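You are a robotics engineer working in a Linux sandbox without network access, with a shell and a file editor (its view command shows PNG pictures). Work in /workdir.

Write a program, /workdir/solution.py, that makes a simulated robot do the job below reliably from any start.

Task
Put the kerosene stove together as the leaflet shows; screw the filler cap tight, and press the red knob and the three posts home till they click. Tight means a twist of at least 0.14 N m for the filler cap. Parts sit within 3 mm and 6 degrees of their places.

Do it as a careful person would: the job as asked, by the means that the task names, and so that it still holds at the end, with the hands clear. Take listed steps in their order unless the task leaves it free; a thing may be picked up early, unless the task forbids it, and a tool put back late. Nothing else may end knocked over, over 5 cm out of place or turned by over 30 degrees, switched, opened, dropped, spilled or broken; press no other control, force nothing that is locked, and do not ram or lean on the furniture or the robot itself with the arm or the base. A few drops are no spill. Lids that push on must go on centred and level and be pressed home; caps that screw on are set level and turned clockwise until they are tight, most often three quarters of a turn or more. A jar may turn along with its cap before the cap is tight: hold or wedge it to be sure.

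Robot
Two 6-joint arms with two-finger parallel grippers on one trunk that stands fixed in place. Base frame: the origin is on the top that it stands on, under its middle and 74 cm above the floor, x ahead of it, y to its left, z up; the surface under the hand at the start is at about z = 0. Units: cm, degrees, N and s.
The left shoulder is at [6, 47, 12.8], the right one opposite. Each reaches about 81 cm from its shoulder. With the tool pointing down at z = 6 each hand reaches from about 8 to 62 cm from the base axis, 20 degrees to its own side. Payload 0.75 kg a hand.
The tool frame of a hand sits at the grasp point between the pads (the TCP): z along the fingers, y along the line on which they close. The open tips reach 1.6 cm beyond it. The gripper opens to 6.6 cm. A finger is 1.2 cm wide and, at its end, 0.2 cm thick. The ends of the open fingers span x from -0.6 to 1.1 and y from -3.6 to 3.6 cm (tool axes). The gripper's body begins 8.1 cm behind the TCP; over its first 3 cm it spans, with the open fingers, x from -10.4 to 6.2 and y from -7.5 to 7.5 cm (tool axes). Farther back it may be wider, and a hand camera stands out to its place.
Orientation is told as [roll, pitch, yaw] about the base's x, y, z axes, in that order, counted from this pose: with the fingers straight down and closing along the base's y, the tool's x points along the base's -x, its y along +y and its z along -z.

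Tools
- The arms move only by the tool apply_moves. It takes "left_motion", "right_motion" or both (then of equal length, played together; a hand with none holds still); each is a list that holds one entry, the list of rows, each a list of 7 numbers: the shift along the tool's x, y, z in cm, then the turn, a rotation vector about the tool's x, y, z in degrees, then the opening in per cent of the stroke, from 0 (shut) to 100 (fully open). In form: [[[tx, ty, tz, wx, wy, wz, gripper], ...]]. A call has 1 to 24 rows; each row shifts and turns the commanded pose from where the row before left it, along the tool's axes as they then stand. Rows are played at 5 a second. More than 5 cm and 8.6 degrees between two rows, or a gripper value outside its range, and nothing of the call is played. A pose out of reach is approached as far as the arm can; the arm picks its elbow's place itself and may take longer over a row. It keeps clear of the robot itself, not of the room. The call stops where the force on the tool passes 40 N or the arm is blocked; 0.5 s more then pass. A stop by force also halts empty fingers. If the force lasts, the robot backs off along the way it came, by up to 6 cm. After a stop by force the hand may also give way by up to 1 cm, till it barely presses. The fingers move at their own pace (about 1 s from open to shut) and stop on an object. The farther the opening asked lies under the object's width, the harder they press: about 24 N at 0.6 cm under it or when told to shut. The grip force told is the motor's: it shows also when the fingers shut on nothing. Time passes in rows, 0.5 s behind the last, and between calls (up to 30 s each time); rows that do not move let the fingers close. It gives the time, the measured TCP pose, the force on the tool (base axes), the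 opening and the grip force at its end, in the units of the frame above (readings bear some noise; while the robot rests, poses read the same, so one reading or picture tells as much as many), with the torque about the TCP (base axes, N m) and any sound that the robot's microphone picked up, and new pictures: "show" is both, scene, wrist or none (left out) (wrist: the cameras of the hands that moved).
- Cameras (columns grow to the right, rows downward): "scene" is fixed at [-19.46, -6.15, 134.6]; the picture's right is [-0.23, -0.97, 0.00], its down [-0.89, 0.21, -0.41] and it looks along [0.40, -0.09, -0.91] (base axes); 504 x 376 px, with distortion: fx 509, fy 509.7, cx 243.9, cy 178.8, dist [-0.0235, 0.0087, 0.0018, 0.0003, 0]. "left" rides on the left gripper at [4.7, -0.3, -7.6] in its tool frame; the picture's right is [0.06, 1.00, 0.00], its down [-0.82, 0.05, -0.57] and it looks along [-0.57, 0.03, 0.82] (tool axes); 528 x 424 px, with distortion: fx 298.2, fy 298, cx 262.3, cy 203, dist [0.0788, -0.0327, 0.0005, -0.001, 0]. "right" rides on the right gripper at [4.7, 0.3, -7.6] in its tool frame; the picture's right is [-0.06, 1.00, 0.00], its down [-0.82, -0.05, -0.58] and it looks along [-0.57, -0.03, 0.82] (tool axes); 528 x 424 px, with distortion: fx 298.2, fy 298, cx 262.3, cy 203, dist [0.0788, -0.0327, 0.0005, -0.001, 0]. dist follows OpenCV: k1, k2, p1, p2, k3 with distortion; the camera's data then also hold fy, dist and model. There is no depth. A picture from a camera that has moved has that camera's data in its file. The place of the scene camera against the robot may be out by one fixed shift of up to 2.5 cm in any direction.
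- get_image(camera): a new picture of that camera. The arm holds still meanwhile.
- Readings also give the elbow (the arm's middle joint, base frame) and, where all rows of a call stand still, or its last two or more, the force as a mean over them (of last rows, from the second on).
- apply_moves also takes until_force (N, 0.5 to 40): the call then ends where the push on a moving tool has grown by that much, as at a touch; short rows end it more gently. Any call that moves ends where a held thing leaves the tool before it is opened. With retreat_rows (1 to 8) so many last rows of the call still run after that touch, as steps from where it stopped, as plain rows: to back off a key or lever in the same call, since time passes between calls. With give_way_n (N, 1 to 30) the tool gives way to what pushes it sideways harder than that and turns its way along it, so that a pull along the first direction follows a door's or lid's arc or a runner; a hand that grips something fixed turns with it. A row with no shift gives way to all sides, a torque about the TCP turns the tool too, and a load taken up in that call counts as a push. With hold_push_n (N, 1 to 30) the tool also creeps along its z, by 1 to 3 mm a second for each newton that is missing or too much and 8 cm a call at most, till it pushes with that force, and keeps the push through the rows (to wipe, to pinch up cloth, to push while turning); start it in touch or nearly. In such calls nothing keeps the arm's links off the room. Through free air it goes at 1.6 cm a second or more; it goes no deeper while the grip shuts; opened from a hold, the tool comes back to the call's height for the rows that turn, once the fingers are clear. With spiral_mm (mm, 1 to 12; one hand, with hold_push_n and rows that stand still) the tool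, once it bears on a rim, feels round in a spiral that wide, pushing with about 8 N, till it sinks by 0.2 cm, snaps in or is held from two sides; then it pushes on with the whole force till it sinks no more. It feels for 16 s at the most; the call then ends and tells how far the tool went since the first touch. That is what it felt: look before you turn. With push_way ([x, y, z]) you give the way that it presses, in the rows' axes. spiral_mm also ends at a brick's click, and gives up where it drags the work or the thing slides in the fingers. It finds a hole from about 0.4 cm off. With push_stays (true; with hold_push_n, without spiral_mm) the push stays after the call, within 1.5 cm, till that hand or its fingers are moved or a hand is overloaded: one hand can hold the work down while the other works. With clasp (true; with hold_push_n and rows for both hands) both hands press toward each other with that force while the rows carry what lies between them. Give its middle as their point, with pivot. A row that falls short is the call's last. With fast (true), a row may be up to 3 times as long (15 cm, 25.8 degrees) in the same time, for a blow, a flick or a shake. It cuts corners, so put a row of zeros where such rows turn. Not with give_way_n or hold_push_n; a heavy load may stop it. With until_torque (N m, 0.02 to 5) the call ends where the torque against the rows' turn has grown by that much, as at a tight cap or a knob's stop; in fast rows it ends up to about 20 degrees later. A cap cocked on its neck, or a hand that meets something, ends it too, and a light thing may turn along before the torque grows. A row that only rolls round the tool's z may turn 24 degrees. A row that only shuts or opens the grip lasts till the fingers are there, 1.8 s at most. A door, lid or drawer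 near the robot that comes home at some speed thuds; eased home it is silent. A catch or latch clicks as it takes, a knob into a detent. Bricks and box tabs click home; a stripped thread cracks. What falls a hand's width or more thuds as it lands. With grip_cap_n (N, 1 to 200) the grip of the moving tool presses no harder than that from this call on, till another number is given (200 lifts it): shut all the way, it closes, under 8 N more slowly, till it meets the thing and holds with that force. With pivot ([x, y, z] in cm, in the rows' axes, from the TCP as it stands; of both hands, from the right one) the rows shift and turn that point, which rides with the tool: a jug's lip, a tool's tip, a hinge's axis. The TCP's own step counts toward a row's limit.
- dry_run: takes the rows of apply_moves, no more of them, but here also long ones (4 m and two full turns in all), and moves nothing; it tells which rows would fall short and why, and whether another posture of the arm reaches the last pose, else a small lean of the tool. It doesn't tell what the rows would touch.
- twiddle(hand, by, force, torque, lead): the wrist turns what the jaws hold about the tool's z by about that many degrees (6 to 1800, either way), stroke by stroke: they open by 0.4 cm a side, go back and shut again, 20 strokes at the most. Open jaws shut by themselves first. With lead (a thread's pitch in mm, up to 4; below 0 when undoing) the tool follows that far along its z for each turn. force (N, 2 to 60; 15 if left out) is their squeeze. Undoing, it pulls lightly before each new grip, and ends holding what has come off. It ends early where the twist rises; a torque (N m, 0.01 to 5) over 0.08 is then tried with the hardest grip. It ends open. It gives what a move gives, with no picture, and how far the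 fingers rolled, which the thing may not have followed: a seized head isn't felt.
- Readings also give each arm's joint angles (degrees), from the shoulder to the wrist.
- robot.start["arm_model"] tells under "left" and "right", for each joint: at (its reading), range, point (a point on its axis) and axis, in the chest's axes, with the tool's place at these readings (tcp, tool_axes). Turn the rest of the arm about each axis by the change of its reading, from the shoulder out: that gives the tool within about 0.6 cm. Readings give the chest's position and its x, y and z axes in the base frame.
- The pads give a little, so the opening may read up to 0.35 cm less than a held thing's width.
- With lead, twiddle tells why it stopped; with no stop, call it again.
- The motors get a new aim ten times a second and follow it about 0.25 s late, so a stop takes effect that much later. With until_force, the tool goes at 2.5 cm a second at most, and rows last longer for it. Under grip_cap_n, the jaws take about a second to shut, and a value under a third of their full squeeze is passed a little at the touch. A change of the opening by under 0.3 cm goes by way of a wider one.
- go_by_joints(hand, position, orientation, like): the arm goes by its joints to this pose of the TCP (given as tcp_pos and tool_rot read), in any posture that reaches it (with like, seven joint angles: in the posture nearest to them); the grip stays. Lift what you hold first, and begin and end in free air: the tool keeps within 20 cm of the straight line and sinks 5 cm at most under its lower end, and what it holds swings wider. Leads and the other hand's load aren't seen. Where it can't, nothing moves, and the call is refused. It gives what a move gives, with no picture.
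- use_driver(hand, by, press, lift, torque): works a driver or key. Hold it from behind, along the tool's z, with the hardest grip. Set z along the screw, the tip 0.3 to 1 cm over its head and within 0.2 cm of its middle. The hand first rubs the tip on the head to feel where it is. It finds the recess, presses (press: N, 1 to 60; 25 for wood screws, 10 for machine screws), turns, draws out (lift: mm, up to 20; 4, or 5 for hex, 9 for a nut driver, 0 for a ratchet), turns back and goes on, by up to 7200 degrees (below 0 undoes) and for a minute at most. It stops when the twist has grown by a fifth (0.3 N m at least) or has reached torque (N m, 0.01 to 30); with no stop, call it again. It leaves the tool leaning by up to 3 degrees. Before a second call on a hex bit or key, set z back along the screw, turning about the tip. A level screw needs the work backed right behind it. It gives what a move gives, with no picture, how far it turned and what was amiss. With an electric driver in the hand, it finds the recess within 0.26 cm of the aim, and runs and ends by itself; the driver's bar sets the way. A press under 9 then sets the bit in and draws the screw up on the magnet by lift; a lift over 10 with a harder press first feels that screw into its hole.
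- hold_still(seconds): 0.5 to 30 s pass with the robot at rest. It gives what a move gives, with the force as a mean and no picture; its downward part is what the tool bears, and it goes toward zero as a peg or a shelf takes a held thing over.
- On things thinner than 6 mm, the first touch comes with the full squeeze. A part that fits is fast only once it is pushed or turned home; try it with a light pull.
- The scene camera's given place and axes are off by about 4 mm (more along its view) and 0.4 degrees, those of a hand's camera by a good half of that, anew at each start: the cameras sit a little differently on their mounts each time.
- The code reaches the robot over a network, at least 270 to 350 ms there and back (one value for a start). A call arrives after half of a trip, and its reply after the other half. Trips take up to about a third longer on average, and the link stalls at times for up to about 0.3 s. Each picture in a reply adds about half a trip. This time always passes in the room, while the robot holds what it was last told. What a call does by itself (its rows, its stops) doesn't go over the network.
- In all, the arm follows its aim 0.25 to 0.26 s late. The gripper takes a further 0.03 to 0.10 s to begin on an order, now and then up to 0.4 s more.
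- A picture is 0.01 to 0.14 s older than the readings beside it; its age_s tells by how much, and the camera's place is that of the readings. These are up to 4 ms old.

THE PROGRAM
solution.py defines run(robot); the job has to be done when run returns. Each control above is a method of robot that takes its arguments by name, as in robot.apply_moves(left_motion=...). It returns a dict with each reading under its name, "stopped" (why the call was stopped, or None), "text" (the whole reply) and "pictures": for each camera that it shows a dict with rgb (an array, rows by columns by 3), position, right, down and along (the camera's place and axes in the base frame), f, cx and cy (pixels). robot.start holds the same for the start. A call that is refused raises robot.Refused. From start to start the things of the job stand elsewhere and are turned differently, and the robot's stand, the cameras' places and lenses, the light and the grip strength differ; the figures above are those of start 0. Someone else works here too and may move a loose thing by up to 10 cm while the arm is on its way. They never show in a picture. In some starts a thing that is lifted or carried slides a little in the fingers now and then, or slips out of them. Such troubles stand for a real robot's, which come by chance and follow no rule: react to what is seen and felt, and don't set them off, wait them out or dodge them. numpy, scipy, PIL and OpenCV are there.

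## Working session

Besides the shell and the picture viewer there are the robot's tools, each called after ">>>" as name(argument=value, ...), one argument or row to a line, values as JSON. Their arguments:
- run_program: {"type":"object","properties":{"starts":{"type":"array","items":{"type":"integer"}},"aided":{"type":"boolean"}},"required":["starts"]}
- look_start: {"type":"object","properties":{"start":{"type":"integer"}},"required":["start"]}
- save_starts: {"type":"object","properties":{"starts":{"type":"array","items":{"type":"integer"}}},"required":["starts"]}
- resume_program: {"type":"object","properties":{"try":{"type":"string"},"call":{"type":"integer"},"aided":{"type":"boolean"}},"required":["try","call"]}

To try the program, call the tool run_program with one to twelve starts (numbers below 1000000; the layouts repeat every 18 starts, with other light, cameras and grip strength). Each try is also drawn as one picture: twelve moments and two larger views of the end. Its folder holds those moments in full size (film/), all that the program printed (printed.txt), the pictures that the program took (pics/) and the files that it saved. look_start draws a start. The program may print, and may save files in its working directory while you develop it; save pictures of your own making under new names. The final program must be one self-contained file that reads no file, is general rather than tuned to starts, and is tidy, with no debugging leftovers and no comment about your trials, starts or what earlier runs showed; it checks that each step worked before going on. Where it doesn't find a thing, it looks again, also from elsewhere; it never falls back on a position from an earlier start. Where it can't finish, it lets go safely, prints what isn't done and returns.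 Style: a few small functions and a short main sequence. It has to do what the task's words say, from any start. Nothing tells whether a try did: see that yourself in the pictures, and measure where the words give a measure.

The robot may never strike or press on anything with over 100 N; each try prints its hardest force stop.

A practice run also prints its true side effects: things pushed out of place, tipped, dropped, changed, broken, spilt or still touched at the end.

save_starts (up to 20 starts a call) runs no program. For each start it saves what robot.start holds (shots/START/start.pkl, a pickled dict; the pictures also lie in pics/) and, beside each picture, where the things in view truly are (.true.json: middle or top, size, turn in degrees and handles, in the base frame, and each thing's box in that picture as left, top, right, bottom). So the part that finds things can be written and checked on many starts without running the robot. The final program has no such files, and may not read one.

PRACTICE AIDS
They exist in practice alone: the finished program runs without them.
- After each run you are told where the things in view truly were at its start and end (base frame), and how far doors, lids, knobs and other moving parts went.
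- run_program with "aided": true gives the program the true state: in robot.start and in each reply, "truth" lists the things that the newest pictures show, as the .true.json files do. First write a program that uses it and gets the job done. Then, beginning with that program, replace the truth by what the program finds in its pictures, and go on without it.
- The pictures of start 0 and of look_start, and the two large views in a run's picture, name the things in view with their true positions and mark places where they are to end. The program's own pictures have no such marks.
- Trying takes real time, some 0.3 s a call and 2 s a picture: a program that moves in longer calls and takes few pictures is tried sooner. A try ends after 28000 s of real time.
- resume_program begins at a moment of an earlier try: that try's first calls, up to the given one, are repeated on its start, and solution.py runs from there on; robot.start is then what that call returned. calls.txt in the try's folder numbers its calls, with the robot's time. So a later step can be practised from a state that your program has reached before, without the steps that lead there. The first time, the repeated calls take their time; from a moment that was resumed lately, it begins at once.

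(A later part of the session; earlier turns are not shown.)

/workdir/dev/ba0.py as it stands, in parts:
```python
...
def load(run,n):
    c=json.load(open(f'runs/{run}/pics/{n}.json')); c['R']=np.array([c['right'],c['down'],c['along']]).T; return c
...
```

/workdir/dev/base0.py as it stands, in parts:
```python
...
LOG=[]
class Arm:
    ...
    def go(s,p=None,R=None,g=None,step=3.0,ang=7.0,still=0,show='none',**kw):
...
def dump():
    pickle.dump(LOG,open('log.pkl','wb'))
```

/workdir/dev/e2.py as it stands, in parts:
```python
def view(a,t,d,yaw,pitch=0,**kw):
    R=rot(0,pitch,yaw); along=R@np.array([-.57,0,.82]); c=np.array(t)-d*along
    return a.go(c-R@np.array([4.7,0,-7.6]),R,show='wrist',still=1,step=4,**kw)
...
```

```bash
cd /workdir; cat > dev/vis.py <<'E'
import numpy as np, cv2
from scipy.spatial.transform import Rotation

def turn(v):
    return Rotation.from_rotvec(v, degrees=True).as_matrix()
def pose(p=(0,0,0), R=None):
    T=np.eye(4); T[:3,3]=p
    if R is not None: T[:3,:3]=R
    return T
inv=np.linalg.inv
def apply(T,P): return np.asarray(P,float)@T[:3,:3].T+T[:3,3]
def step(x): return pose(x[:3],turn(x[3:]))
def gap(A,B):
    D=inv(A)@B
    return np.r_[D[:3,3],Rotation.from_matrix(D[:3,:3]).as_rotvec(degrees=True)]

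class Shape:
    def __init__(s,rings=(),walls=(),lines=(),plates=()):
        s.rings,s.walls,s.lines,s.plates=list(rings),list(walls),list(lines),list(plates)
    def samples(s,eye,counts=None,pitch=0.3):
        P,D=[],[]; n_used=[]
        def cnt(n):
            n=counts[len(n_used)] if counts else int(n); n_used.append(n); return n
        for x,y,z,r in s.rings:
            n=cnt(np.clip(2*np.pi*r/pitch,14,110)); a=np.arange(n)*2*np.pi/n
            P.append(np.c_[x+r*np.cos(a),y+r*np.sin(a),np.full(n,z)]); D.append(np.c_[-np.sin(a),np.cos(a),np.zeros(n)])
        segs=list(s.lines)
        for x,y,r,z0,z1 in s.walls:
            d=np.hypot(eye[0]-x,eye[1]-y); a=np.arctan2(eye[1]-y,eye[0]-x); b=np.arccos(min(r/d,1))
            for t in (a-b,a+b): segs.append(((x+r*np.cos(t),y+r*np.sin(t),z0),(x+r*np.cos(t),y+r*np.sin(t),z1)))
        for a,b in segs:
            a,b=np.array(a,float),np.array(b,float); L=np.linalg.norm(b-a); n=cnt(np.clip(L/pitch,2,40))
            P.append(a+np.outer((np.arange(n)+.5)/n,b-a)); D.append(np.tile((b-a)/L,(n,1)))
        return np.vstack(P),np.vstack(D),n_used
    def hides(s,P,eye):
        d=eye-P; hid=np.zeros(len(P),bool); a=(d[:,:2]**2).sum(1)+1e-9; L=np.linalg.norm(d,axis=1)
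        for x,y,r,z0,z1 in s.walls:
            o=P[:,:2]-(x,y); b=(o*d[:,:2]).sum(1); disc=b*b-a*((o*o).sum(1)-(r-.02)**2); root=np.sqrt(np.maximum(disc,0))
            for t in ((-b-root)/a,(-b+root)/a):
                z=P[:,2]+t*d[:,2]; hid|=(disc>0)&(t*L>.08)&(t<1)&(z>z0-.01)&(z<z1)
        for x,y,z,r0,r1 in s.plates:
            t=(z-P[:,2])/d[:,2]; r=np.hypot(P[:,0]+t*d[:,0]-x,P[:,1]+t*d[:,1]-y)
            hid|=(t*L>.05)&(t<1)&(r>r0)&(r<r1)
        return hid

class View:
    def __init__(s,pic,T=None):
        s.rgb=pic['rgb']; s.h,s.w=s.rgb.shape[:2]
        s.f=np.array([pic['f'],pic['fy']]); s.c=np.array([pic['cx'],pic['cy']]); s.dist=np.array(pic['dist'],float)
        s.read=pose(pic['position'],Rotation.from_matrix(np.array([pic['right'],pic['down'],pic['along']]).T).as_matrix())
        s.T=s.read if T is None else T
        im=cv2.GaussianBlur(np.log(s.rgb.astype(np.float32)+25),(0,0),0.9)
        s.gx=cv2.Sobel(im,-1,1,0,scale=1/8); s.gy=cv2.Sobel(im,-1,0,1,scale=1/8)
        s.free=np.ones((s.h,s.w),bool)
    def pixels(s,C):
        z=np.maximum(C[...,2],.5); x,y=np.clip(C[...,0]/z,-1.3,1.3),np.clip(C[...,1]/z,-1.3,1.3); r2=x*x+y*y
        k1,k2,p1,p2,k3=s.dist; k=1+r2*(k1+r2*(k2+r2*k3))
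        return np.stack([x*k+2*p1*x*y+p2*(r2+2*x*x),y*k+p1*(r2+2*y*y)+2*p2*x*y],-1)*s.f+s.c
    def clear(s,uv):
        u,v=np.rint(uv[...,0]).astype(int),np.rint(uv[...,1]).astype(int)
        return (u>2)&(v>2)&(u<s.w-3)&(v<s.h-3)&s.free[np.clip(v,0,s.h-1),np.clip(u,0,s.w-1)]
    def normals(s,M,P,D):
        uv=s.pixels(apply(M,P)); t=s.pixels(apply(M,P+.01*D))-uv; t/=np.linalg.norm(t,axis=-1,keepdims=True)+1e-9
        return uv,t[...,::-1]*[1,-1]
    def strength(s,uv,n):
        m=uv.astype(np.float32); gx,gy=(cv2.remap(g,m[...,0],m[...,1],cv2.INTER_LINEAR) for g in (s.gx,s.gy))
        a=((gx*n[...,:1]+gy*n[...,1:])**2).sum(-1); b=((gx*n[...,1:]-gy*n[...,:1])**2).sum(-1)
        return np.sqrt(np.maximum(a-2*b,0))
    def nearest_edges(s,uv,n,reach):
        d=np.arange(-np.ceil(2.5*reach)-1,np.ceil(2.5*reach)+1.1,.5)
        e=s.strength(uv[:,None]+d[None,:,None]*n[:,None],n[:,None])
        peak=(e[:,1:-1]>e[:,:-2])&(e[:,1:-1]>=e[:,2:]); q=e[:,1:-1]/(e[:,1:-1]+.04)
        k=np.argmax(peak*q*np.exp(-.5*(d[1:-1]/reach)**2),1); i=np.arange(len(k))
        l,c,r=e[i,k],e[i,k+1],e[i,k+2]; off=d[k+1]+.25*(l-r)/np.minimum(l-2*c+r,-1e-9)*peak[i,k]
        return off,q[i,k]*peak[i,k]

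def visible(view,shape,M,pitch=.3):
    eye=inv(M)[:3,3]; P,D,c=shape.samples(eye,pitch=pitch)
    ok=~shape.hides(P,eye)&view.clear(view.pixels(apply(M,P)))
    return P,D,c,ok

def fit(view,shape,M0,sig,reaches=(6,4,3,2,1.5,1,1),M=None):
    M=M0 if M is None else M
    for reach in reaches:
        P,D,_,ok=visible(view,shape,M); P,D=P[ok],D[ok]
        uv,n=view.normals(M,P,D); off,q=view.nearest_edges(uv,n,reach)
        J=np.stack([((view.pixels(apply(M@step(e*.01),P))-uv)*n).sum(1)*100 for e in np.eye(6)],1)
        x=np.zeros(6); g=gap(M0,M); W=np.diag(1/np.array(sig,float)**2)
        for _ in range(3):
            w=q/(1+((off-J@x)/(.6*reach))**2)**2/4
            H=J.T@(J*w[:,None]); x=np.linalg.solve(H+W,J.T@(w*off)-W@g)
        M=M@step(x)
    return M,np.mean(q*np.exp(-.5*(off/1.)**2)),H

def draw(view,items,scale=2,gamma=.7,color=None):
    im=cv2.resize((255*(view.rgb[...,::-1]/255.)**gamma).astype(np.uint8),None,fx=scale,fy=scale,interpolation=cv2.INTER_CUBIC)
    for k,(shape,M) in enumerate(items):
        P,D,_,ok=visible(view,shape,M,.2)
        for u,v in view.pixels(apply(M,P[ok])): cv2.circle(im,(int(((u+.5)*scale-.5)*16),int(((v+.5)*scale-.5)*16)),14,[(0,0,255),(255,0,255),(255,255,0),(0,255,255)][k%4],-1,cv2.LINE_AA,4)
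    return np.ascontiguousarray(im[::-1,::-1])
E
cat > dev/util.py <<'E'
import sys; sys.path.insert(0,'/workdir/dev')
from vis import *
import pickle, json
np.set_printoptions(precision=2,suppress=True,linewidth=200)
FL=np.array([(0,0),(85,0),(167,258),(164,292),(0,252)]); FR=np.array([(527,0),(428,0),(359,250),(367,280),(527,232)])
def views(run,side='right'):
    out=[]
    for l in pickle.load(open(f'/workdir/runs/{run}/log.pkl','rb')):
        r=l['r']
        if side in r.get('pictures',{}) and l['side']==side:
            v=View(r['pictures'][side]); v.r=r; v.cmd=l['cmd']
            m=np.zeros((v.h,v.w),np.uint8)
            for F in (FL,FR): cv2.fillPoly(m,[(np.array([527,423])-F).astype(np.int32)],1)
            v.free=cv2.dilate(m,np.ones((31,31),np.uint8))==0
            out.append(v)
    return out
def mont(ims,n,f):
    h=max(i.shape[0] for i in ims); w=max(i.shape[1] for i in ims)
    ims=[cv2.copyMakeBorder(i,0,h-i.shape[0],0,w-i.shape[1],0) for i in ims]
    while len(ims)%n: ims.append(ims[0]*0)
    cv2.imwrite(f,np.vstack([np.hstack(ims[i:i+n]) for i in range(0,len(ims),n)]))
def polar(r,a): return r*np.cos(np.radians(a)),r*np.sin(np.radians(a))
from scipy.optimize import least_squares
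def bundle(make,g,vs,Ms,fixed=(),reaches=(2,1.5,1,1,1)):
    keys=[k for k in g if k not in fixed]; g=dict(g); g0=dict(g); Ms=list(Ms); nk=len(keys)
    for reach in reaches:
        N=nk+6*len(vs); H=np.zeros((N,N)); b=np.zeros(N); sc=[]
        for i,(v,M) in enumerate(zip(vs,Ms)):
            sh=make(g); P,D,c,ok=visible(v,sh,M,.2); eye=inv(M)[:3,3]
            uv,n=v.normals(M,P[ok],D[ok]); off,q=v.nearest_edges(uv,n,reach)
            J=np.zeros((ok.sum(),N))
            for j,k in enumerate(keys):
                P2=make({**g,k:g[k]+.01}).samples(eye,c)[0][ok]; J[:,j]=((v.pixels(apply(M,P2))-uv)*n).sum(1)*100
            for j,e in enumerate(np.eye(6)): J[:,nk+6*i+j]=((v.pixels(apply(M@step(e*.01),P[ok]))-uv)*n).sum(1)*100
            w=q/(1+(off/(.6*reach))**2)**2; H+=J.T@(J*w[:,None]); b+=J.T@(w*off); sc.append(np.mean(q*np.exp(-.5*off**2)))
        x=np.linalg.solve(H+np.eye(N)*np.r_[np.full(nk,10.),np.tile([1,1,1,.3,.3,.3],len(vs))],b)
        for j,k in enumerate(keys): g[k]+=x[j]
        Ms=[M@step(x[nk+6*i:nk+6*i+6]) for i,M in enumerate(Ms)]
    print({k:round(float(x),3) for k,x in g.items()},np.array(sc))
    return g,Ms
E
cat > dev/g_tank.py <<'E'
from util import *
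def make(g):
    R=[];W=[]
    for a in range(30,390,60):
        x,y=polar(g['hex'],a); R+=[(x,y,g['sz'],g['sr']),(x,y,g['sz']-g['sc'],g['si']),(x,y,g['top'],g['sr'])]; W+=[(x,y,g['sr'],g['top'],g['sz'])]
    for a in (60,180,300):
        x,y=polar(g['pc'],a); R+=[(x,y,g['pz'],g['pr']),(x,y,g['pz']-g['sc'],g['pi']),(x,y,g['top'],g['pr'])]; W+=[(x,y,g['pr'],g['top'],g['pz'])]
    R+=[(0,0,g['bz'],g['br']),(0,0,g['top'],g['br'])]; W+=[(0,0,g['br'],g['top'],g['bz'])]
    x,y=polar(g['nc'],120); R+=[(x,y,g['nz'],g['nr']),(x,y,g['top'],g['nf'])]; W+=[(x,y,g['nr'],g['top'],g['nz'])]
    x,y=polar(g['kc'],-120); R+=[(x,y,g['kz'],g['kr']),(x,y,g['kfz'],g['kf']),(x,y,g['top'],g['kf'])]; W+=[(x,y,g['kr'],g['kfz'],g['kz']),(x,y,g['kf'],g['top'],g['kfz'])]
    R+=[(0,0,g['Rz'],g['R']),(0,0,g['Fz'],g['F'])]; W+=[(0,0,g['R'],0,g['Rz'])]
    return Shape(R,W)
g=dict(hex=3.4,sz=6.94,sr=.95,sc=.15,si=.65,top=5.2,pc=8.16,pz=6.33,pr=1.,pi=.65,bz=8.6,br=1.4,nc=7.95,nz=6.38,nr=1.0,nf=1.3,kc=7.9,kz=6.5,kr=.3,kf=.8,kfz=5.5,R=9.6,Rz=4.9,F=9.85,Fz=.3)
if __name__=='__main__':
    vs=views('003_start9')[1:9]; To=pose([33,-18,0]); Ms=[]
    for v in vs:
        T=pose(v.read[:3,3]+[-.3,0,-.25],turn([-.9,-2.3,2.2])@v.read[:3,:3])
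        M,s,H=fit(v,make(g),inv(T)@To,[1,1,1,2,2,2],(8,6,4,3,2,1.5)); Ms.append(M)
    g,Ms=bundle(make,g,vs,Ms,fixed=('hex','bz'),reaches=(4,3,3,2,2,1.5,1.5,1,1,1))
    mont([draw(vs[i],[(make(g),Ms[i])],1.8) for i in (3,4,5,7)],2,'/workdir/v/a.png')
E
cd dev; python3 g_tank.py
```

```text
{'hex': 3.4, 'sz': 6.868, 'sr': 0.956, 'sc': 0.146, 'si': 0.627, 'top': 5.093, 'pc': 8.103, 'pz': 6.265, 'pr': 0.982, 'pi': 0.613, 'bz': 8.6, 'br': 1.417, 'nc': 7.92, 'nz': 6.319, 'nr': 0.986, 'nf': 1.242, 'kc': 7.902, 'kz': 6.431, 'kr': 0.281, 'kf': 0.796, 'kfz': 5.439, 'R': 9.626, 'Rz': 5.033, 'F': 9.859, 'Fz': 0.619} [0.68 0.67 0.65 0.61 0.6  0.66 0.68 0.66]
```

View /workdir/v/a.png

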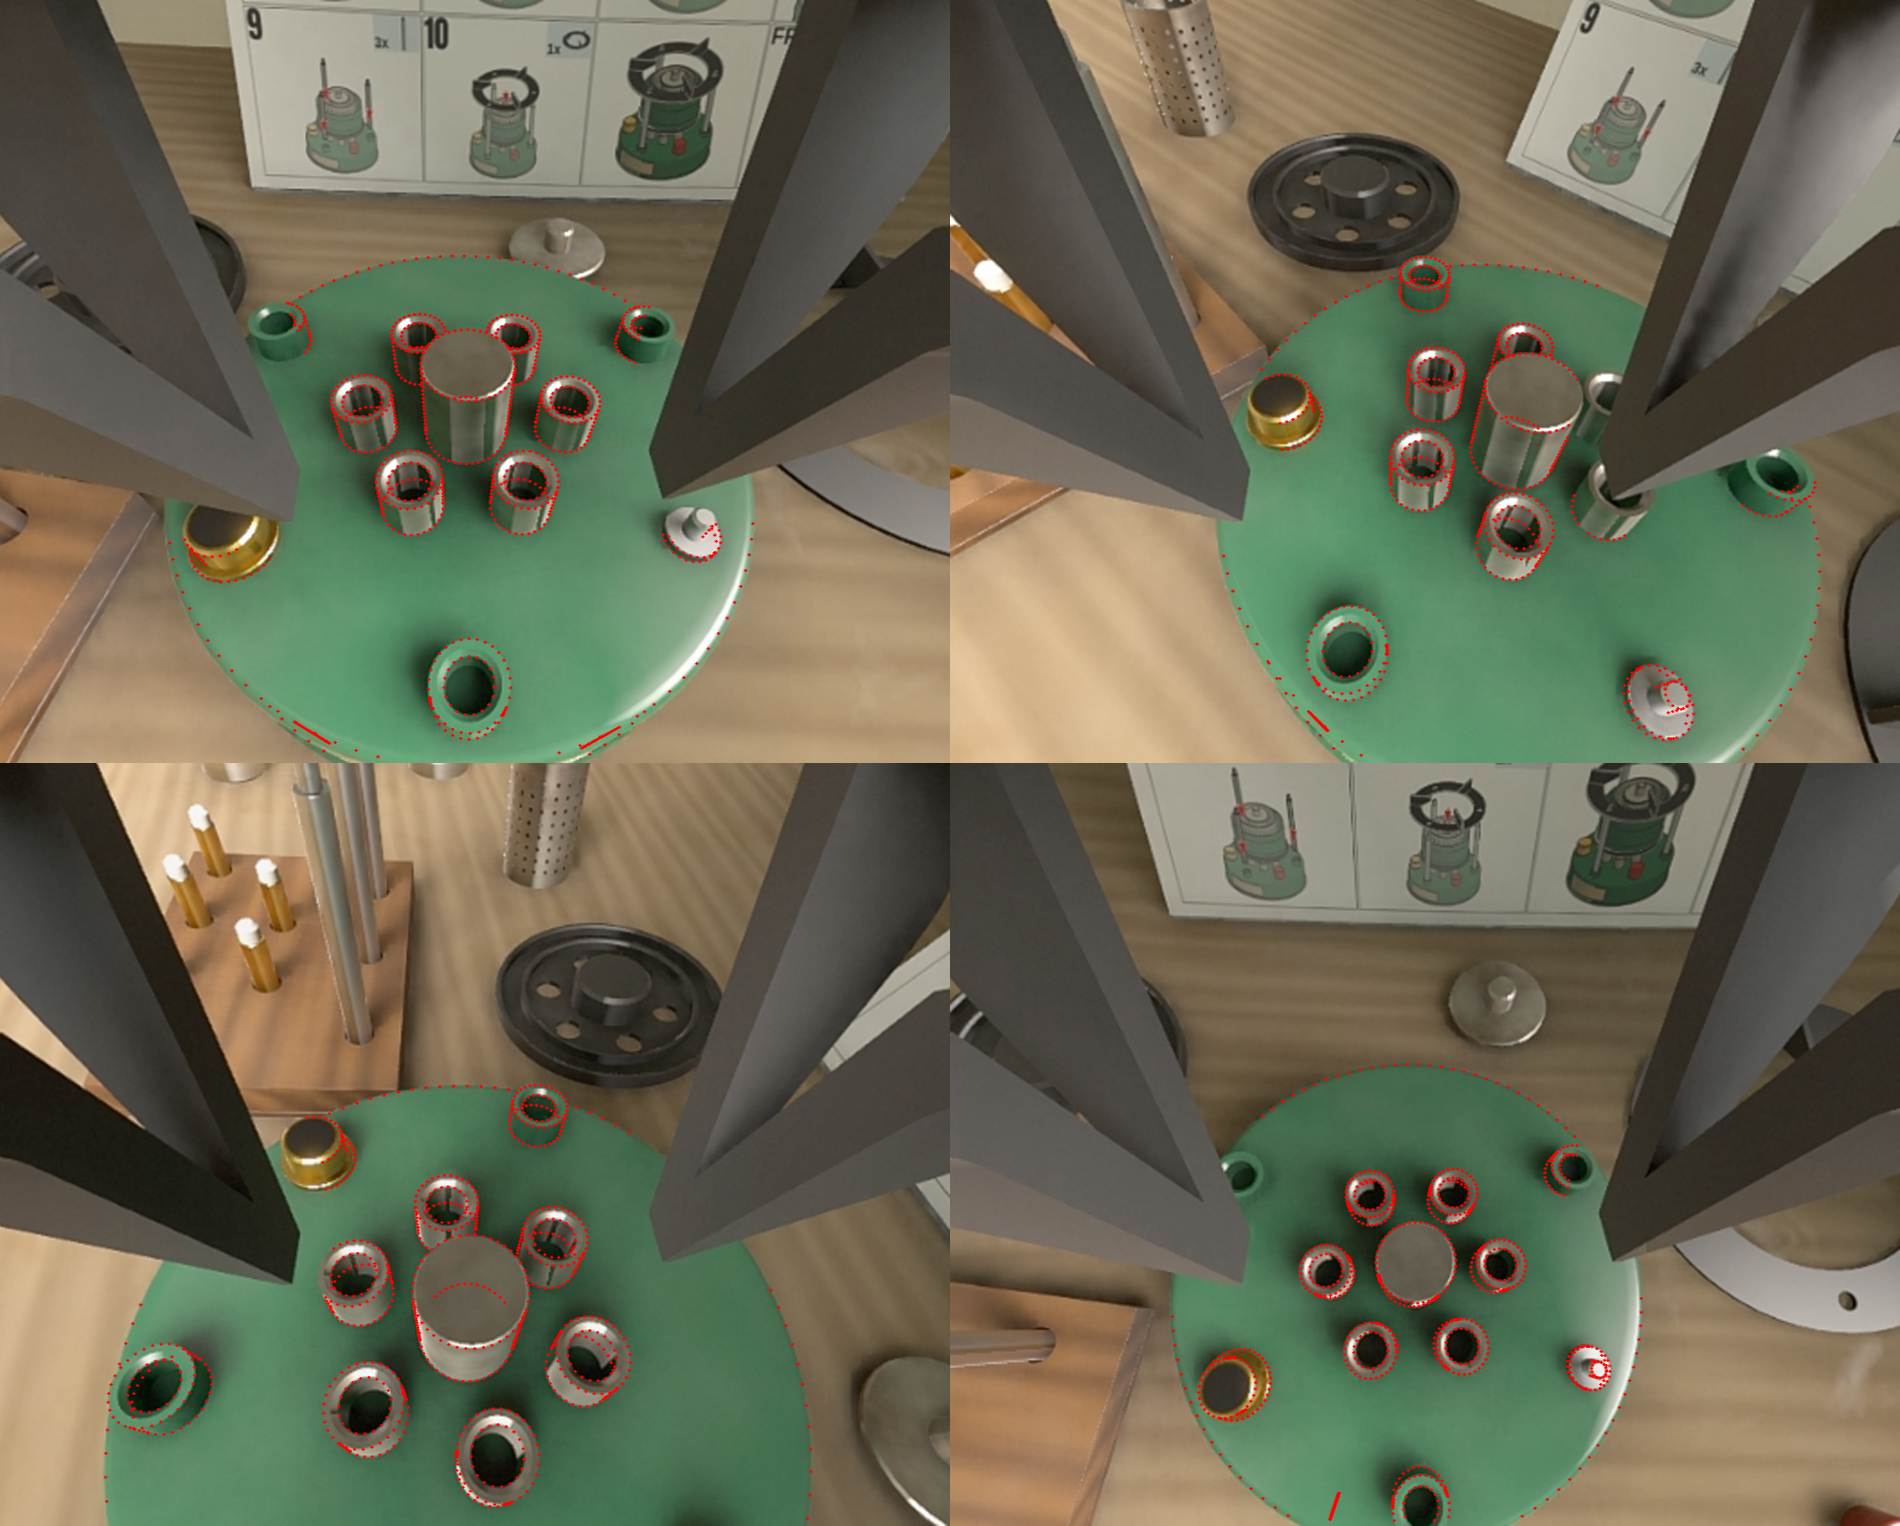

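```bash
cd /workdir; cat > dev/kin.py <<'E'
from vis import *
R0=np.diag([-1.,1,-1])
def rot(r,p,y): return Rotation.from_euler('xyz',[r,p,y],degrees=True).as_matrix()@R0
J6=[0,1,3,4,5,6]
def rodr(a,t):
    K=np.array([[0,-a[2],a[1]],[a[2],0,-a[0]],[-a[1],a[0],0]]); return np.eye(3)+np.sin(t)*K+(1-np.cos(t))*K@K
class Chain:
    def __init__(s,start,side):
        m=start['arm_model'][side]; c=np.array(start['chest position'])
        s.at=np.array(m['at'])[J6]; s.range=np.array(m['range'])[J6]; s.pt=np.array(m['point'])[J6]+c
        s.ax=np.array(m['axis'])[J6]; s.ax/=np.linalg.norm(s.ax,axis=1)[:,None]
        s.T0=pose(np.array(m['tcp'])+c,Rotation.from_matrix(np.array(m['tool_axes']).T).as_matrix())
    def fk(s,q,full=False):
        T=np.eye(4); pts=[];axs=[]
        for p,a,d in zip(s.pt,s.ax,np.radians(q-s.at)):
            pts.append(apply(T,p)); axs.append(T[:3,:3]@a); R=rodr(a,d); T=T@pose(p-R@p,R)
        T=T@s.T0
        return (T,np.array(pts),np.array(axs)) if full else T
    def jac(s,q):
        T,p,a=s.fk(q,True); return T,np.vstack([np.cross(a,T[:3,3]-p).T*np.pi/180,a.T])
    def ik(s,T,q):
        q=np.array(q,float)
        for _ in range(30):
            A,J=s.jac(q); e=np.r_[T[:3,3]-A[:3,3],Rotation.from_matrix(T[:3,:3]@A[:3,:3].T).as_rotvec(degrees=True)]
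            if np.abs(e).max()<1e-4: break
            d=np.linalg.solve(J.T@J+1e-5*np.eye(6),J.T@e); q+=d*min(1,20/np.abs(d).max())
        return q
E
cat > dev/t1.py <<'E'
from util import *; from kin import *
st=pickle.load(open('/workdir/shots/4/start.pkl','rb')); ch=Chain(st,'right')
L=[l for l in pickle.load(open('/workdir/runs/004_start4/log.pkl','rb')) if l['side']=='right']
prev=ch.at
for l in L:
    r=l['r']; q=np.array(r['right_joint angles'])[J6]; Tm=pose(r['right_tcp_pos'],rot(*r['right_tool_rot']))
    qm=ch.ik(Tm,q); qc=ch.ik(pose(l['cmd'][0],l['cmd'][1]),q)
    print(gap(Tm,ch.fk(q))[:3],'q',qm.round(0),'d',(qc-prev).round(0),'lag',qm-qc); prev=qc
E
cd dev; python3 t1.py
```

```text
[-0.01 -0.01  0.03] q [ 0. -6. 94. -0. 93.  0.] d [ -9.   3.  10.  -0. -13.  -9.] lag [ 0.09 -0.8   0.21  0.2  -0.11  0.3 ]
[-0.02  0.01  0.02] q [  0.  -5. 101.  -0.  85.   0.] d [-0.  0.  7. -0. -8.  0.] lag [ 0.05 -0.67 -0.01  0.2   0.08  0.04]
[-0.01  0.01  0.01] q [-17.  -3. 114.   1.  69.   3.] d [-17.   2.  13.   0. -16.   3.] lag [ 0.02 -0.4   0.45  0.51 -0.57 -0.27]
[ 0.02 -0.05 -0.05] q [-18.   9. 102.  -7.  77. -46.] d [ -1.  12. -13.  -8.   8. -49.] lag [ 0.56 -0.33  0.71  0.9   0.24  0.2 ]
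[ 0.03 -0.05  0.02] q [-10. -10. 133. -10.  39.  26.] d [  8. -20.  33.  -3. -38.  73.] lag [-0.36  0.74 -0.66  0.86  0.09 -0.71]
[ 0.01 -0.02  0.01] q [-10. -19. 119.  -7.  62.  22.] d [  0.  -8. -16.   3.  24.  -5.] lag [-0.33  0.78  0.87  0.64 -0.82 -0.42]
[-0.04 -0.03  0.  ] q [-25. -26. 131.  -0.  84.  -5.] d [-15.  -7.  14.   7.  21. -27.] lag [-0.38  0.73 -0.77  0.69 -0.3  -0.34]
[-0.01 -0.01  0.  ] q [-12. -30. 139.   0.  71.  47.] d [ 13.  -4.   8.   1. -14.  53.] lag [-0.2  -0.12 -0.36  0.43  0.04 -0.24]
[-0.03  0.03  0.  ] q [-13. -33. 127.   0.  87.  47.] d [  0.  -3. -14.  -0.  17.   0.] lag [-0.48  0.09  0.94  0.44 -0.62 -0.4 ]
[-0.02 -0.02 -0.03] q [ 15. -11. 115.   2.  85.  15.] d [ 27.  23. -11.   3.  -2. -33.] lag [-0.2  -0.44  0.92 -0.15 -0.55  0.38]
[-0.03  0.01 -0.04] q [  7. -10. 126.  -0.  63. -33.] d [ -8.   1.  12.  -3. -22. -48.] lag [ 0.28 -0.43 -0.11 -0.07 -0.1   0.31]
[-0.04 -0.    0.01] q [ 19.  -2. 125.  -0.  57.  49.] d [12.  8. -2.  0. -6. 82.] lag [-0.25 -0.45  0.77 -0.33 -0.16 -0.07]
[ 0.07 -0.05 -0.03] q [ -2.   3. 121.  12.  57. -99.] d [ -21.    5.   -4.   12.   -0. -147.] lag [ 0.29 -0.3   0.67  0.28 -0.27 -0.03]
[ 0.04  0.01 -0.03] q [ -2.  -5. 103.  10.  83. -94.] d [ -0.  -9. -18.  -2.  27.   5.] lag [ 0.09  0.62  0.77  0.17 -0.32 -0.47]
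[ 0.04 -0.04  0.01] q [ 41.  -9. 136.   1.  62.   9.] d [ 43.  -4.  34.  -8. -21. 103.] lag [ 0.    0.08 -0.8  -0.57 -0.11 -0.  ]
[ 0.04 -0.03  0.02] q [ 30. -21. 151.   9.  43. -47.] d [-11. -12.  14.   7. -19. -56.] lag [ 0.32  0.4  -0.08 -0.75 -0.9   0.53]
[-0.01 -0.05 -0.06] q [ 30. -35. 128.   6.  79. -41.] d [ -0. -13. -24.  -3.  37.   6.] lag [ 0.67 -0.17  1.46 -0.6  -1.15  0.43]
[ 0.01 -0.03  0.02] q [ 60.  -5. 133.   5.  61.  28.] d [ 31.  30.   6.  -1. -19.  68.] lag [ 0.15 -0.02  0.6  -1.17 -0.14  0.86]
[ 0.01 -0.03 -0.04] q [ 58. -18. 149.   2.  40. -13.] d [ -2. -14.  16.  -3. -21. -41.] lag [ 0.21  0.54 -0.18 -1.31 -0.16  0.9 ]
[-0.01 -0.01 -0.02] q [ 58. -32. 127.   1.  76. -12.] d [ -0. -14. -23.  -1.  37.   2.] lag [ 0.02  0.6   1.15 -0.8  -0.79 -0.05]
[0.01 0.03 0.03] q [ 51. -12. 130.  -7.  42.  15.] d [ -7.  20.   4.  -8. -34.  26.] lag [ 0.68  0.03  0.06 -1.3  -0.17  0.77]
[-0.01  0.01 -0.  ] q [ 65.  -2. 120. -23.  56.  77.] d [ 15.  11. -11. -16.  14.  62.] lag [-0.06 -0.26  1.28 -0.72 -0.2   0.2 ]
[0.02 0.03 0.  ] q [ 26.  -7. 122.  21.  58. -74.] d [ -40.   -5.    2.   43.    2. -151.] lag [ 0.53 -0.25  0.98 -0.52 -0.53  0.36]
[-0.02 -0.03  0.02] q [47. 14. 93.  1. 89.  6.] d [ 21.  21. -29. -19.  30.  81.] lag [ 0.18 -0.26  0.85 -0.66 -0.11 -0.02]
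[0.03 0.01 0.  ] q [ 51.   9. 102.  -1.  71. -38.] d [  4.  -7.  10.  -2. -18. -45.] lag [ 0.24  1.13 -0.27 -1.1  -0.03  1.11]
[ 0.03  0.01 -0.02] q [ 52.  -1. 113.  -1.  68.  82.] d [  1.  -9.  11.   0.  -2. 121.] lag [-0.14  0.85  0.18 -0.84 -0.53 -0.01]
[ 0.04 -0.04  0.  ] q [ 50.  -8. 109.  -1.  80.  10.] d [ -3.  -8.  -5.  -0.  12. -73.] lag [ 0.52  0.6   0.78 -0.71 -0.15  0.74]
[0.01 0.02 0.01] q [ 41.   9.  99.  -1.  72. -89.] d [ -8.  19. -10.  -0.  -9. -98.] lag [ 0.36 -0.37  0.41 -0.83  0.37  0.72]
[-0.    0.01 -0.03] q [ 41.   7.  85.  -1.  89. -89.] d [ -0.  -3. -16.   0.  19.  -0.] lag [ 0.3   0.9   1.22 -0.77 -0.6   0.63]
[-0.03 -0.01  0.03] q [35. 15. 76. -1. 89. 34.] d [ -6.   9.  -9.   0.  -0. 124.] lag [ 0.59 -0.59  1.24 -0.63 -0.34 -0.31]
[-0.01 -0.01 -0.01] q [30. 32. 76.  4. 81. 29.] d [-5. 16.  1.  5. -9. -6.] lag [ 0.28 -0.13  0.42 -0.61  0.05  0.64]
[0.02 0.01 0.03] q [34. 30. 81. -0. 70. 74.] d [  5.  -3.   6.  -5. -11.  46.] lag [-0.32  1.29 -0.55 -0.22  0.35 -0.54]
[-0.05 -0.02  0.05] q [35. 26. 57. -0. 98. 74.] d [  0.  -3. -25.   0.  29.   0.] lag [-0.03  0.7   1.33 -0.21 -0.53 -0.26]
[ 0.01  0.02 -0.02] q [56. 19. 87. -2. 64.  8.] d [ 22.  -7.  31.  -1. -35. -68.] lag [-0.12  0.36 -0.31 -1.04  0.08  0.73]
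[-0.02 -0.   -0.04] q [60. 31. 77. -7. 64. 32.] d [  3.  13. -12.  -4.   1.  25.] lag [-0.04  0.04  1.66 -1.27 -0.67  0.37]
[-0.04 -0.01 -0.03] q [60. 30. 50. -6. 92. 30.] d [  0.  -2. -26.   1.  27.  -3.] lag [ 0.17  0.27  0.98 -1.34 -0.24  0.43]
[0.03 0.02 0.  ] q [80.  3. 96. -3. 73. 11.] d [ 20. -29.  47.   3. -20. -19.] lag [ 0.2   1.57 -0.27 -1.41  0.18  0.96]
[ 0.03 -0.04 -0.01] q [ 81.  -1. 115.  -8.  43.  16.] d [  1.  -4.  19.  -5. -29.   5.] lag [ 0.06  1.44 -0.18 -1.53  0.35  0.81]
[ 0.06 -0.06  0.04] q [ 81.  -6. 104.  -7.  59.  14.] d [  0.  -4. -13.   1.  17.  -2.] lag [ 0.23  1.08  1.21 -1.53 -0.15  1.09]
[-0.01 -0.    0.02] q [ 1. -6. 96.  0. 90. -0.] d [-81.   1.  -9.   5.  32. -13.] lag [ 0.55 -0.8   1.87  0.1  -1.07 -0.04]
[-0.01 -0.03 -0.05] q [ 0. -6. 96.  0. 91. -0.] d [-0.  0. -0. -0.  0. -0.] lag [ 0.3  -0.51  1.4   0.2  -0.79 -0.1 ]
[-0.03 -0.01 -0.01] q [ 0. -6. 95.  0. 91.  0.] d [-0.  0.  0. -0. -0. -0.] lag [ 0.28 -0.35  1.27  0.   -0.71  0.18]
[-0.01 -0.01  0.01] q [ 0. -6. 95.  0. 91.  0.] d [ 0.  0. -0. -0.  0.  0.] lag [ 0.27 -0.37  1.25  0.1  -0.68  0.17]
[-0.04 -0.03  0.  ] q [ 0. -6. 95.  0. 91.  0.] d [-0.  0. -0.  0.  0. -0.] lag [ 0.31 -0.37  1.17  0.1  -0.8   0.21]
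```

```bash
cd /workdir; cat > dev/e3.py <<'E'
def run(robot):
    T={}
    for t in robot.start['truth']: T.setdefault(t['name'],[]).append(np.array(t['centre']))
    a=Arm(robot,'right'); ch=Chain(robot.start,'right'); c=T['stove tank'][0]*[1,1,0]
    rng=np.random.default_rng(1)
    LOG.append(dict(side='x',start=robot.start,r={}))
    t=time.time()
    try:
        a.go([39,-47,27])
        p=c+[0,0,24]
        a.r=robot.go_by_joints(hand='right',position=list(p),orientation=[0,0,40]); a.p,a.R=p,rot(0,0,40)
        print(a.r['text'][:900])
        a.go(still=2)
        a.go(c+[0,0,16])
        q=ch.ik(pose(a.p,a.R),np.array(a.r['right_joint angles'])[J6])
        def goq(q,**kw):
            A=ch.fk(q); a.go(A[:3,3],A[:3,:3],**kw)
        for d in [2]+[-.25]*12+[.25]*12+[-2]:
            q=q+d*np.array([1,1,-1,1,1,1]); goq(q)
        q0=q.copy()
        for i in range(50):
            q=q+np.clip((q0-q)*.2+rng.normal(size=6)*rng.choice([.3,.7,1.5]),-3,3); goq(q,still=int(rng.choice([0,2])))
        for i in range(36):
            yaw=rng.uniform(-40,130); R=Rot.from_euler('z',yaw,degrees=True).as_matrix()@rot(rng.uniform(-15,15),rng.uniform(-25,15),0)
            d=rng.uniform(16,28); along=R@np.array([-.57,0,.82]); cam=c+[*rng.uniform(-2,2,2),6]-d*along+2*(R@[-.82,0,-.57])
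            p=cam-R@np.array([4.7,0,-7.6]); p[2]=max(p[2],14)
            a.go(p,R,show='wrist',step=4,ang=8,still=int(rng.choice([0,1])))
            if 'short by' in a.r['text']: print('SHORT'); break
        print('real',time.time()-t)
    finally: dump()
E
(cat dev/vis.py; tail -n +2 dev/kin.py; cat dev/base0.py dev/e3.py) > solution.py
```

```text
(no output)
```

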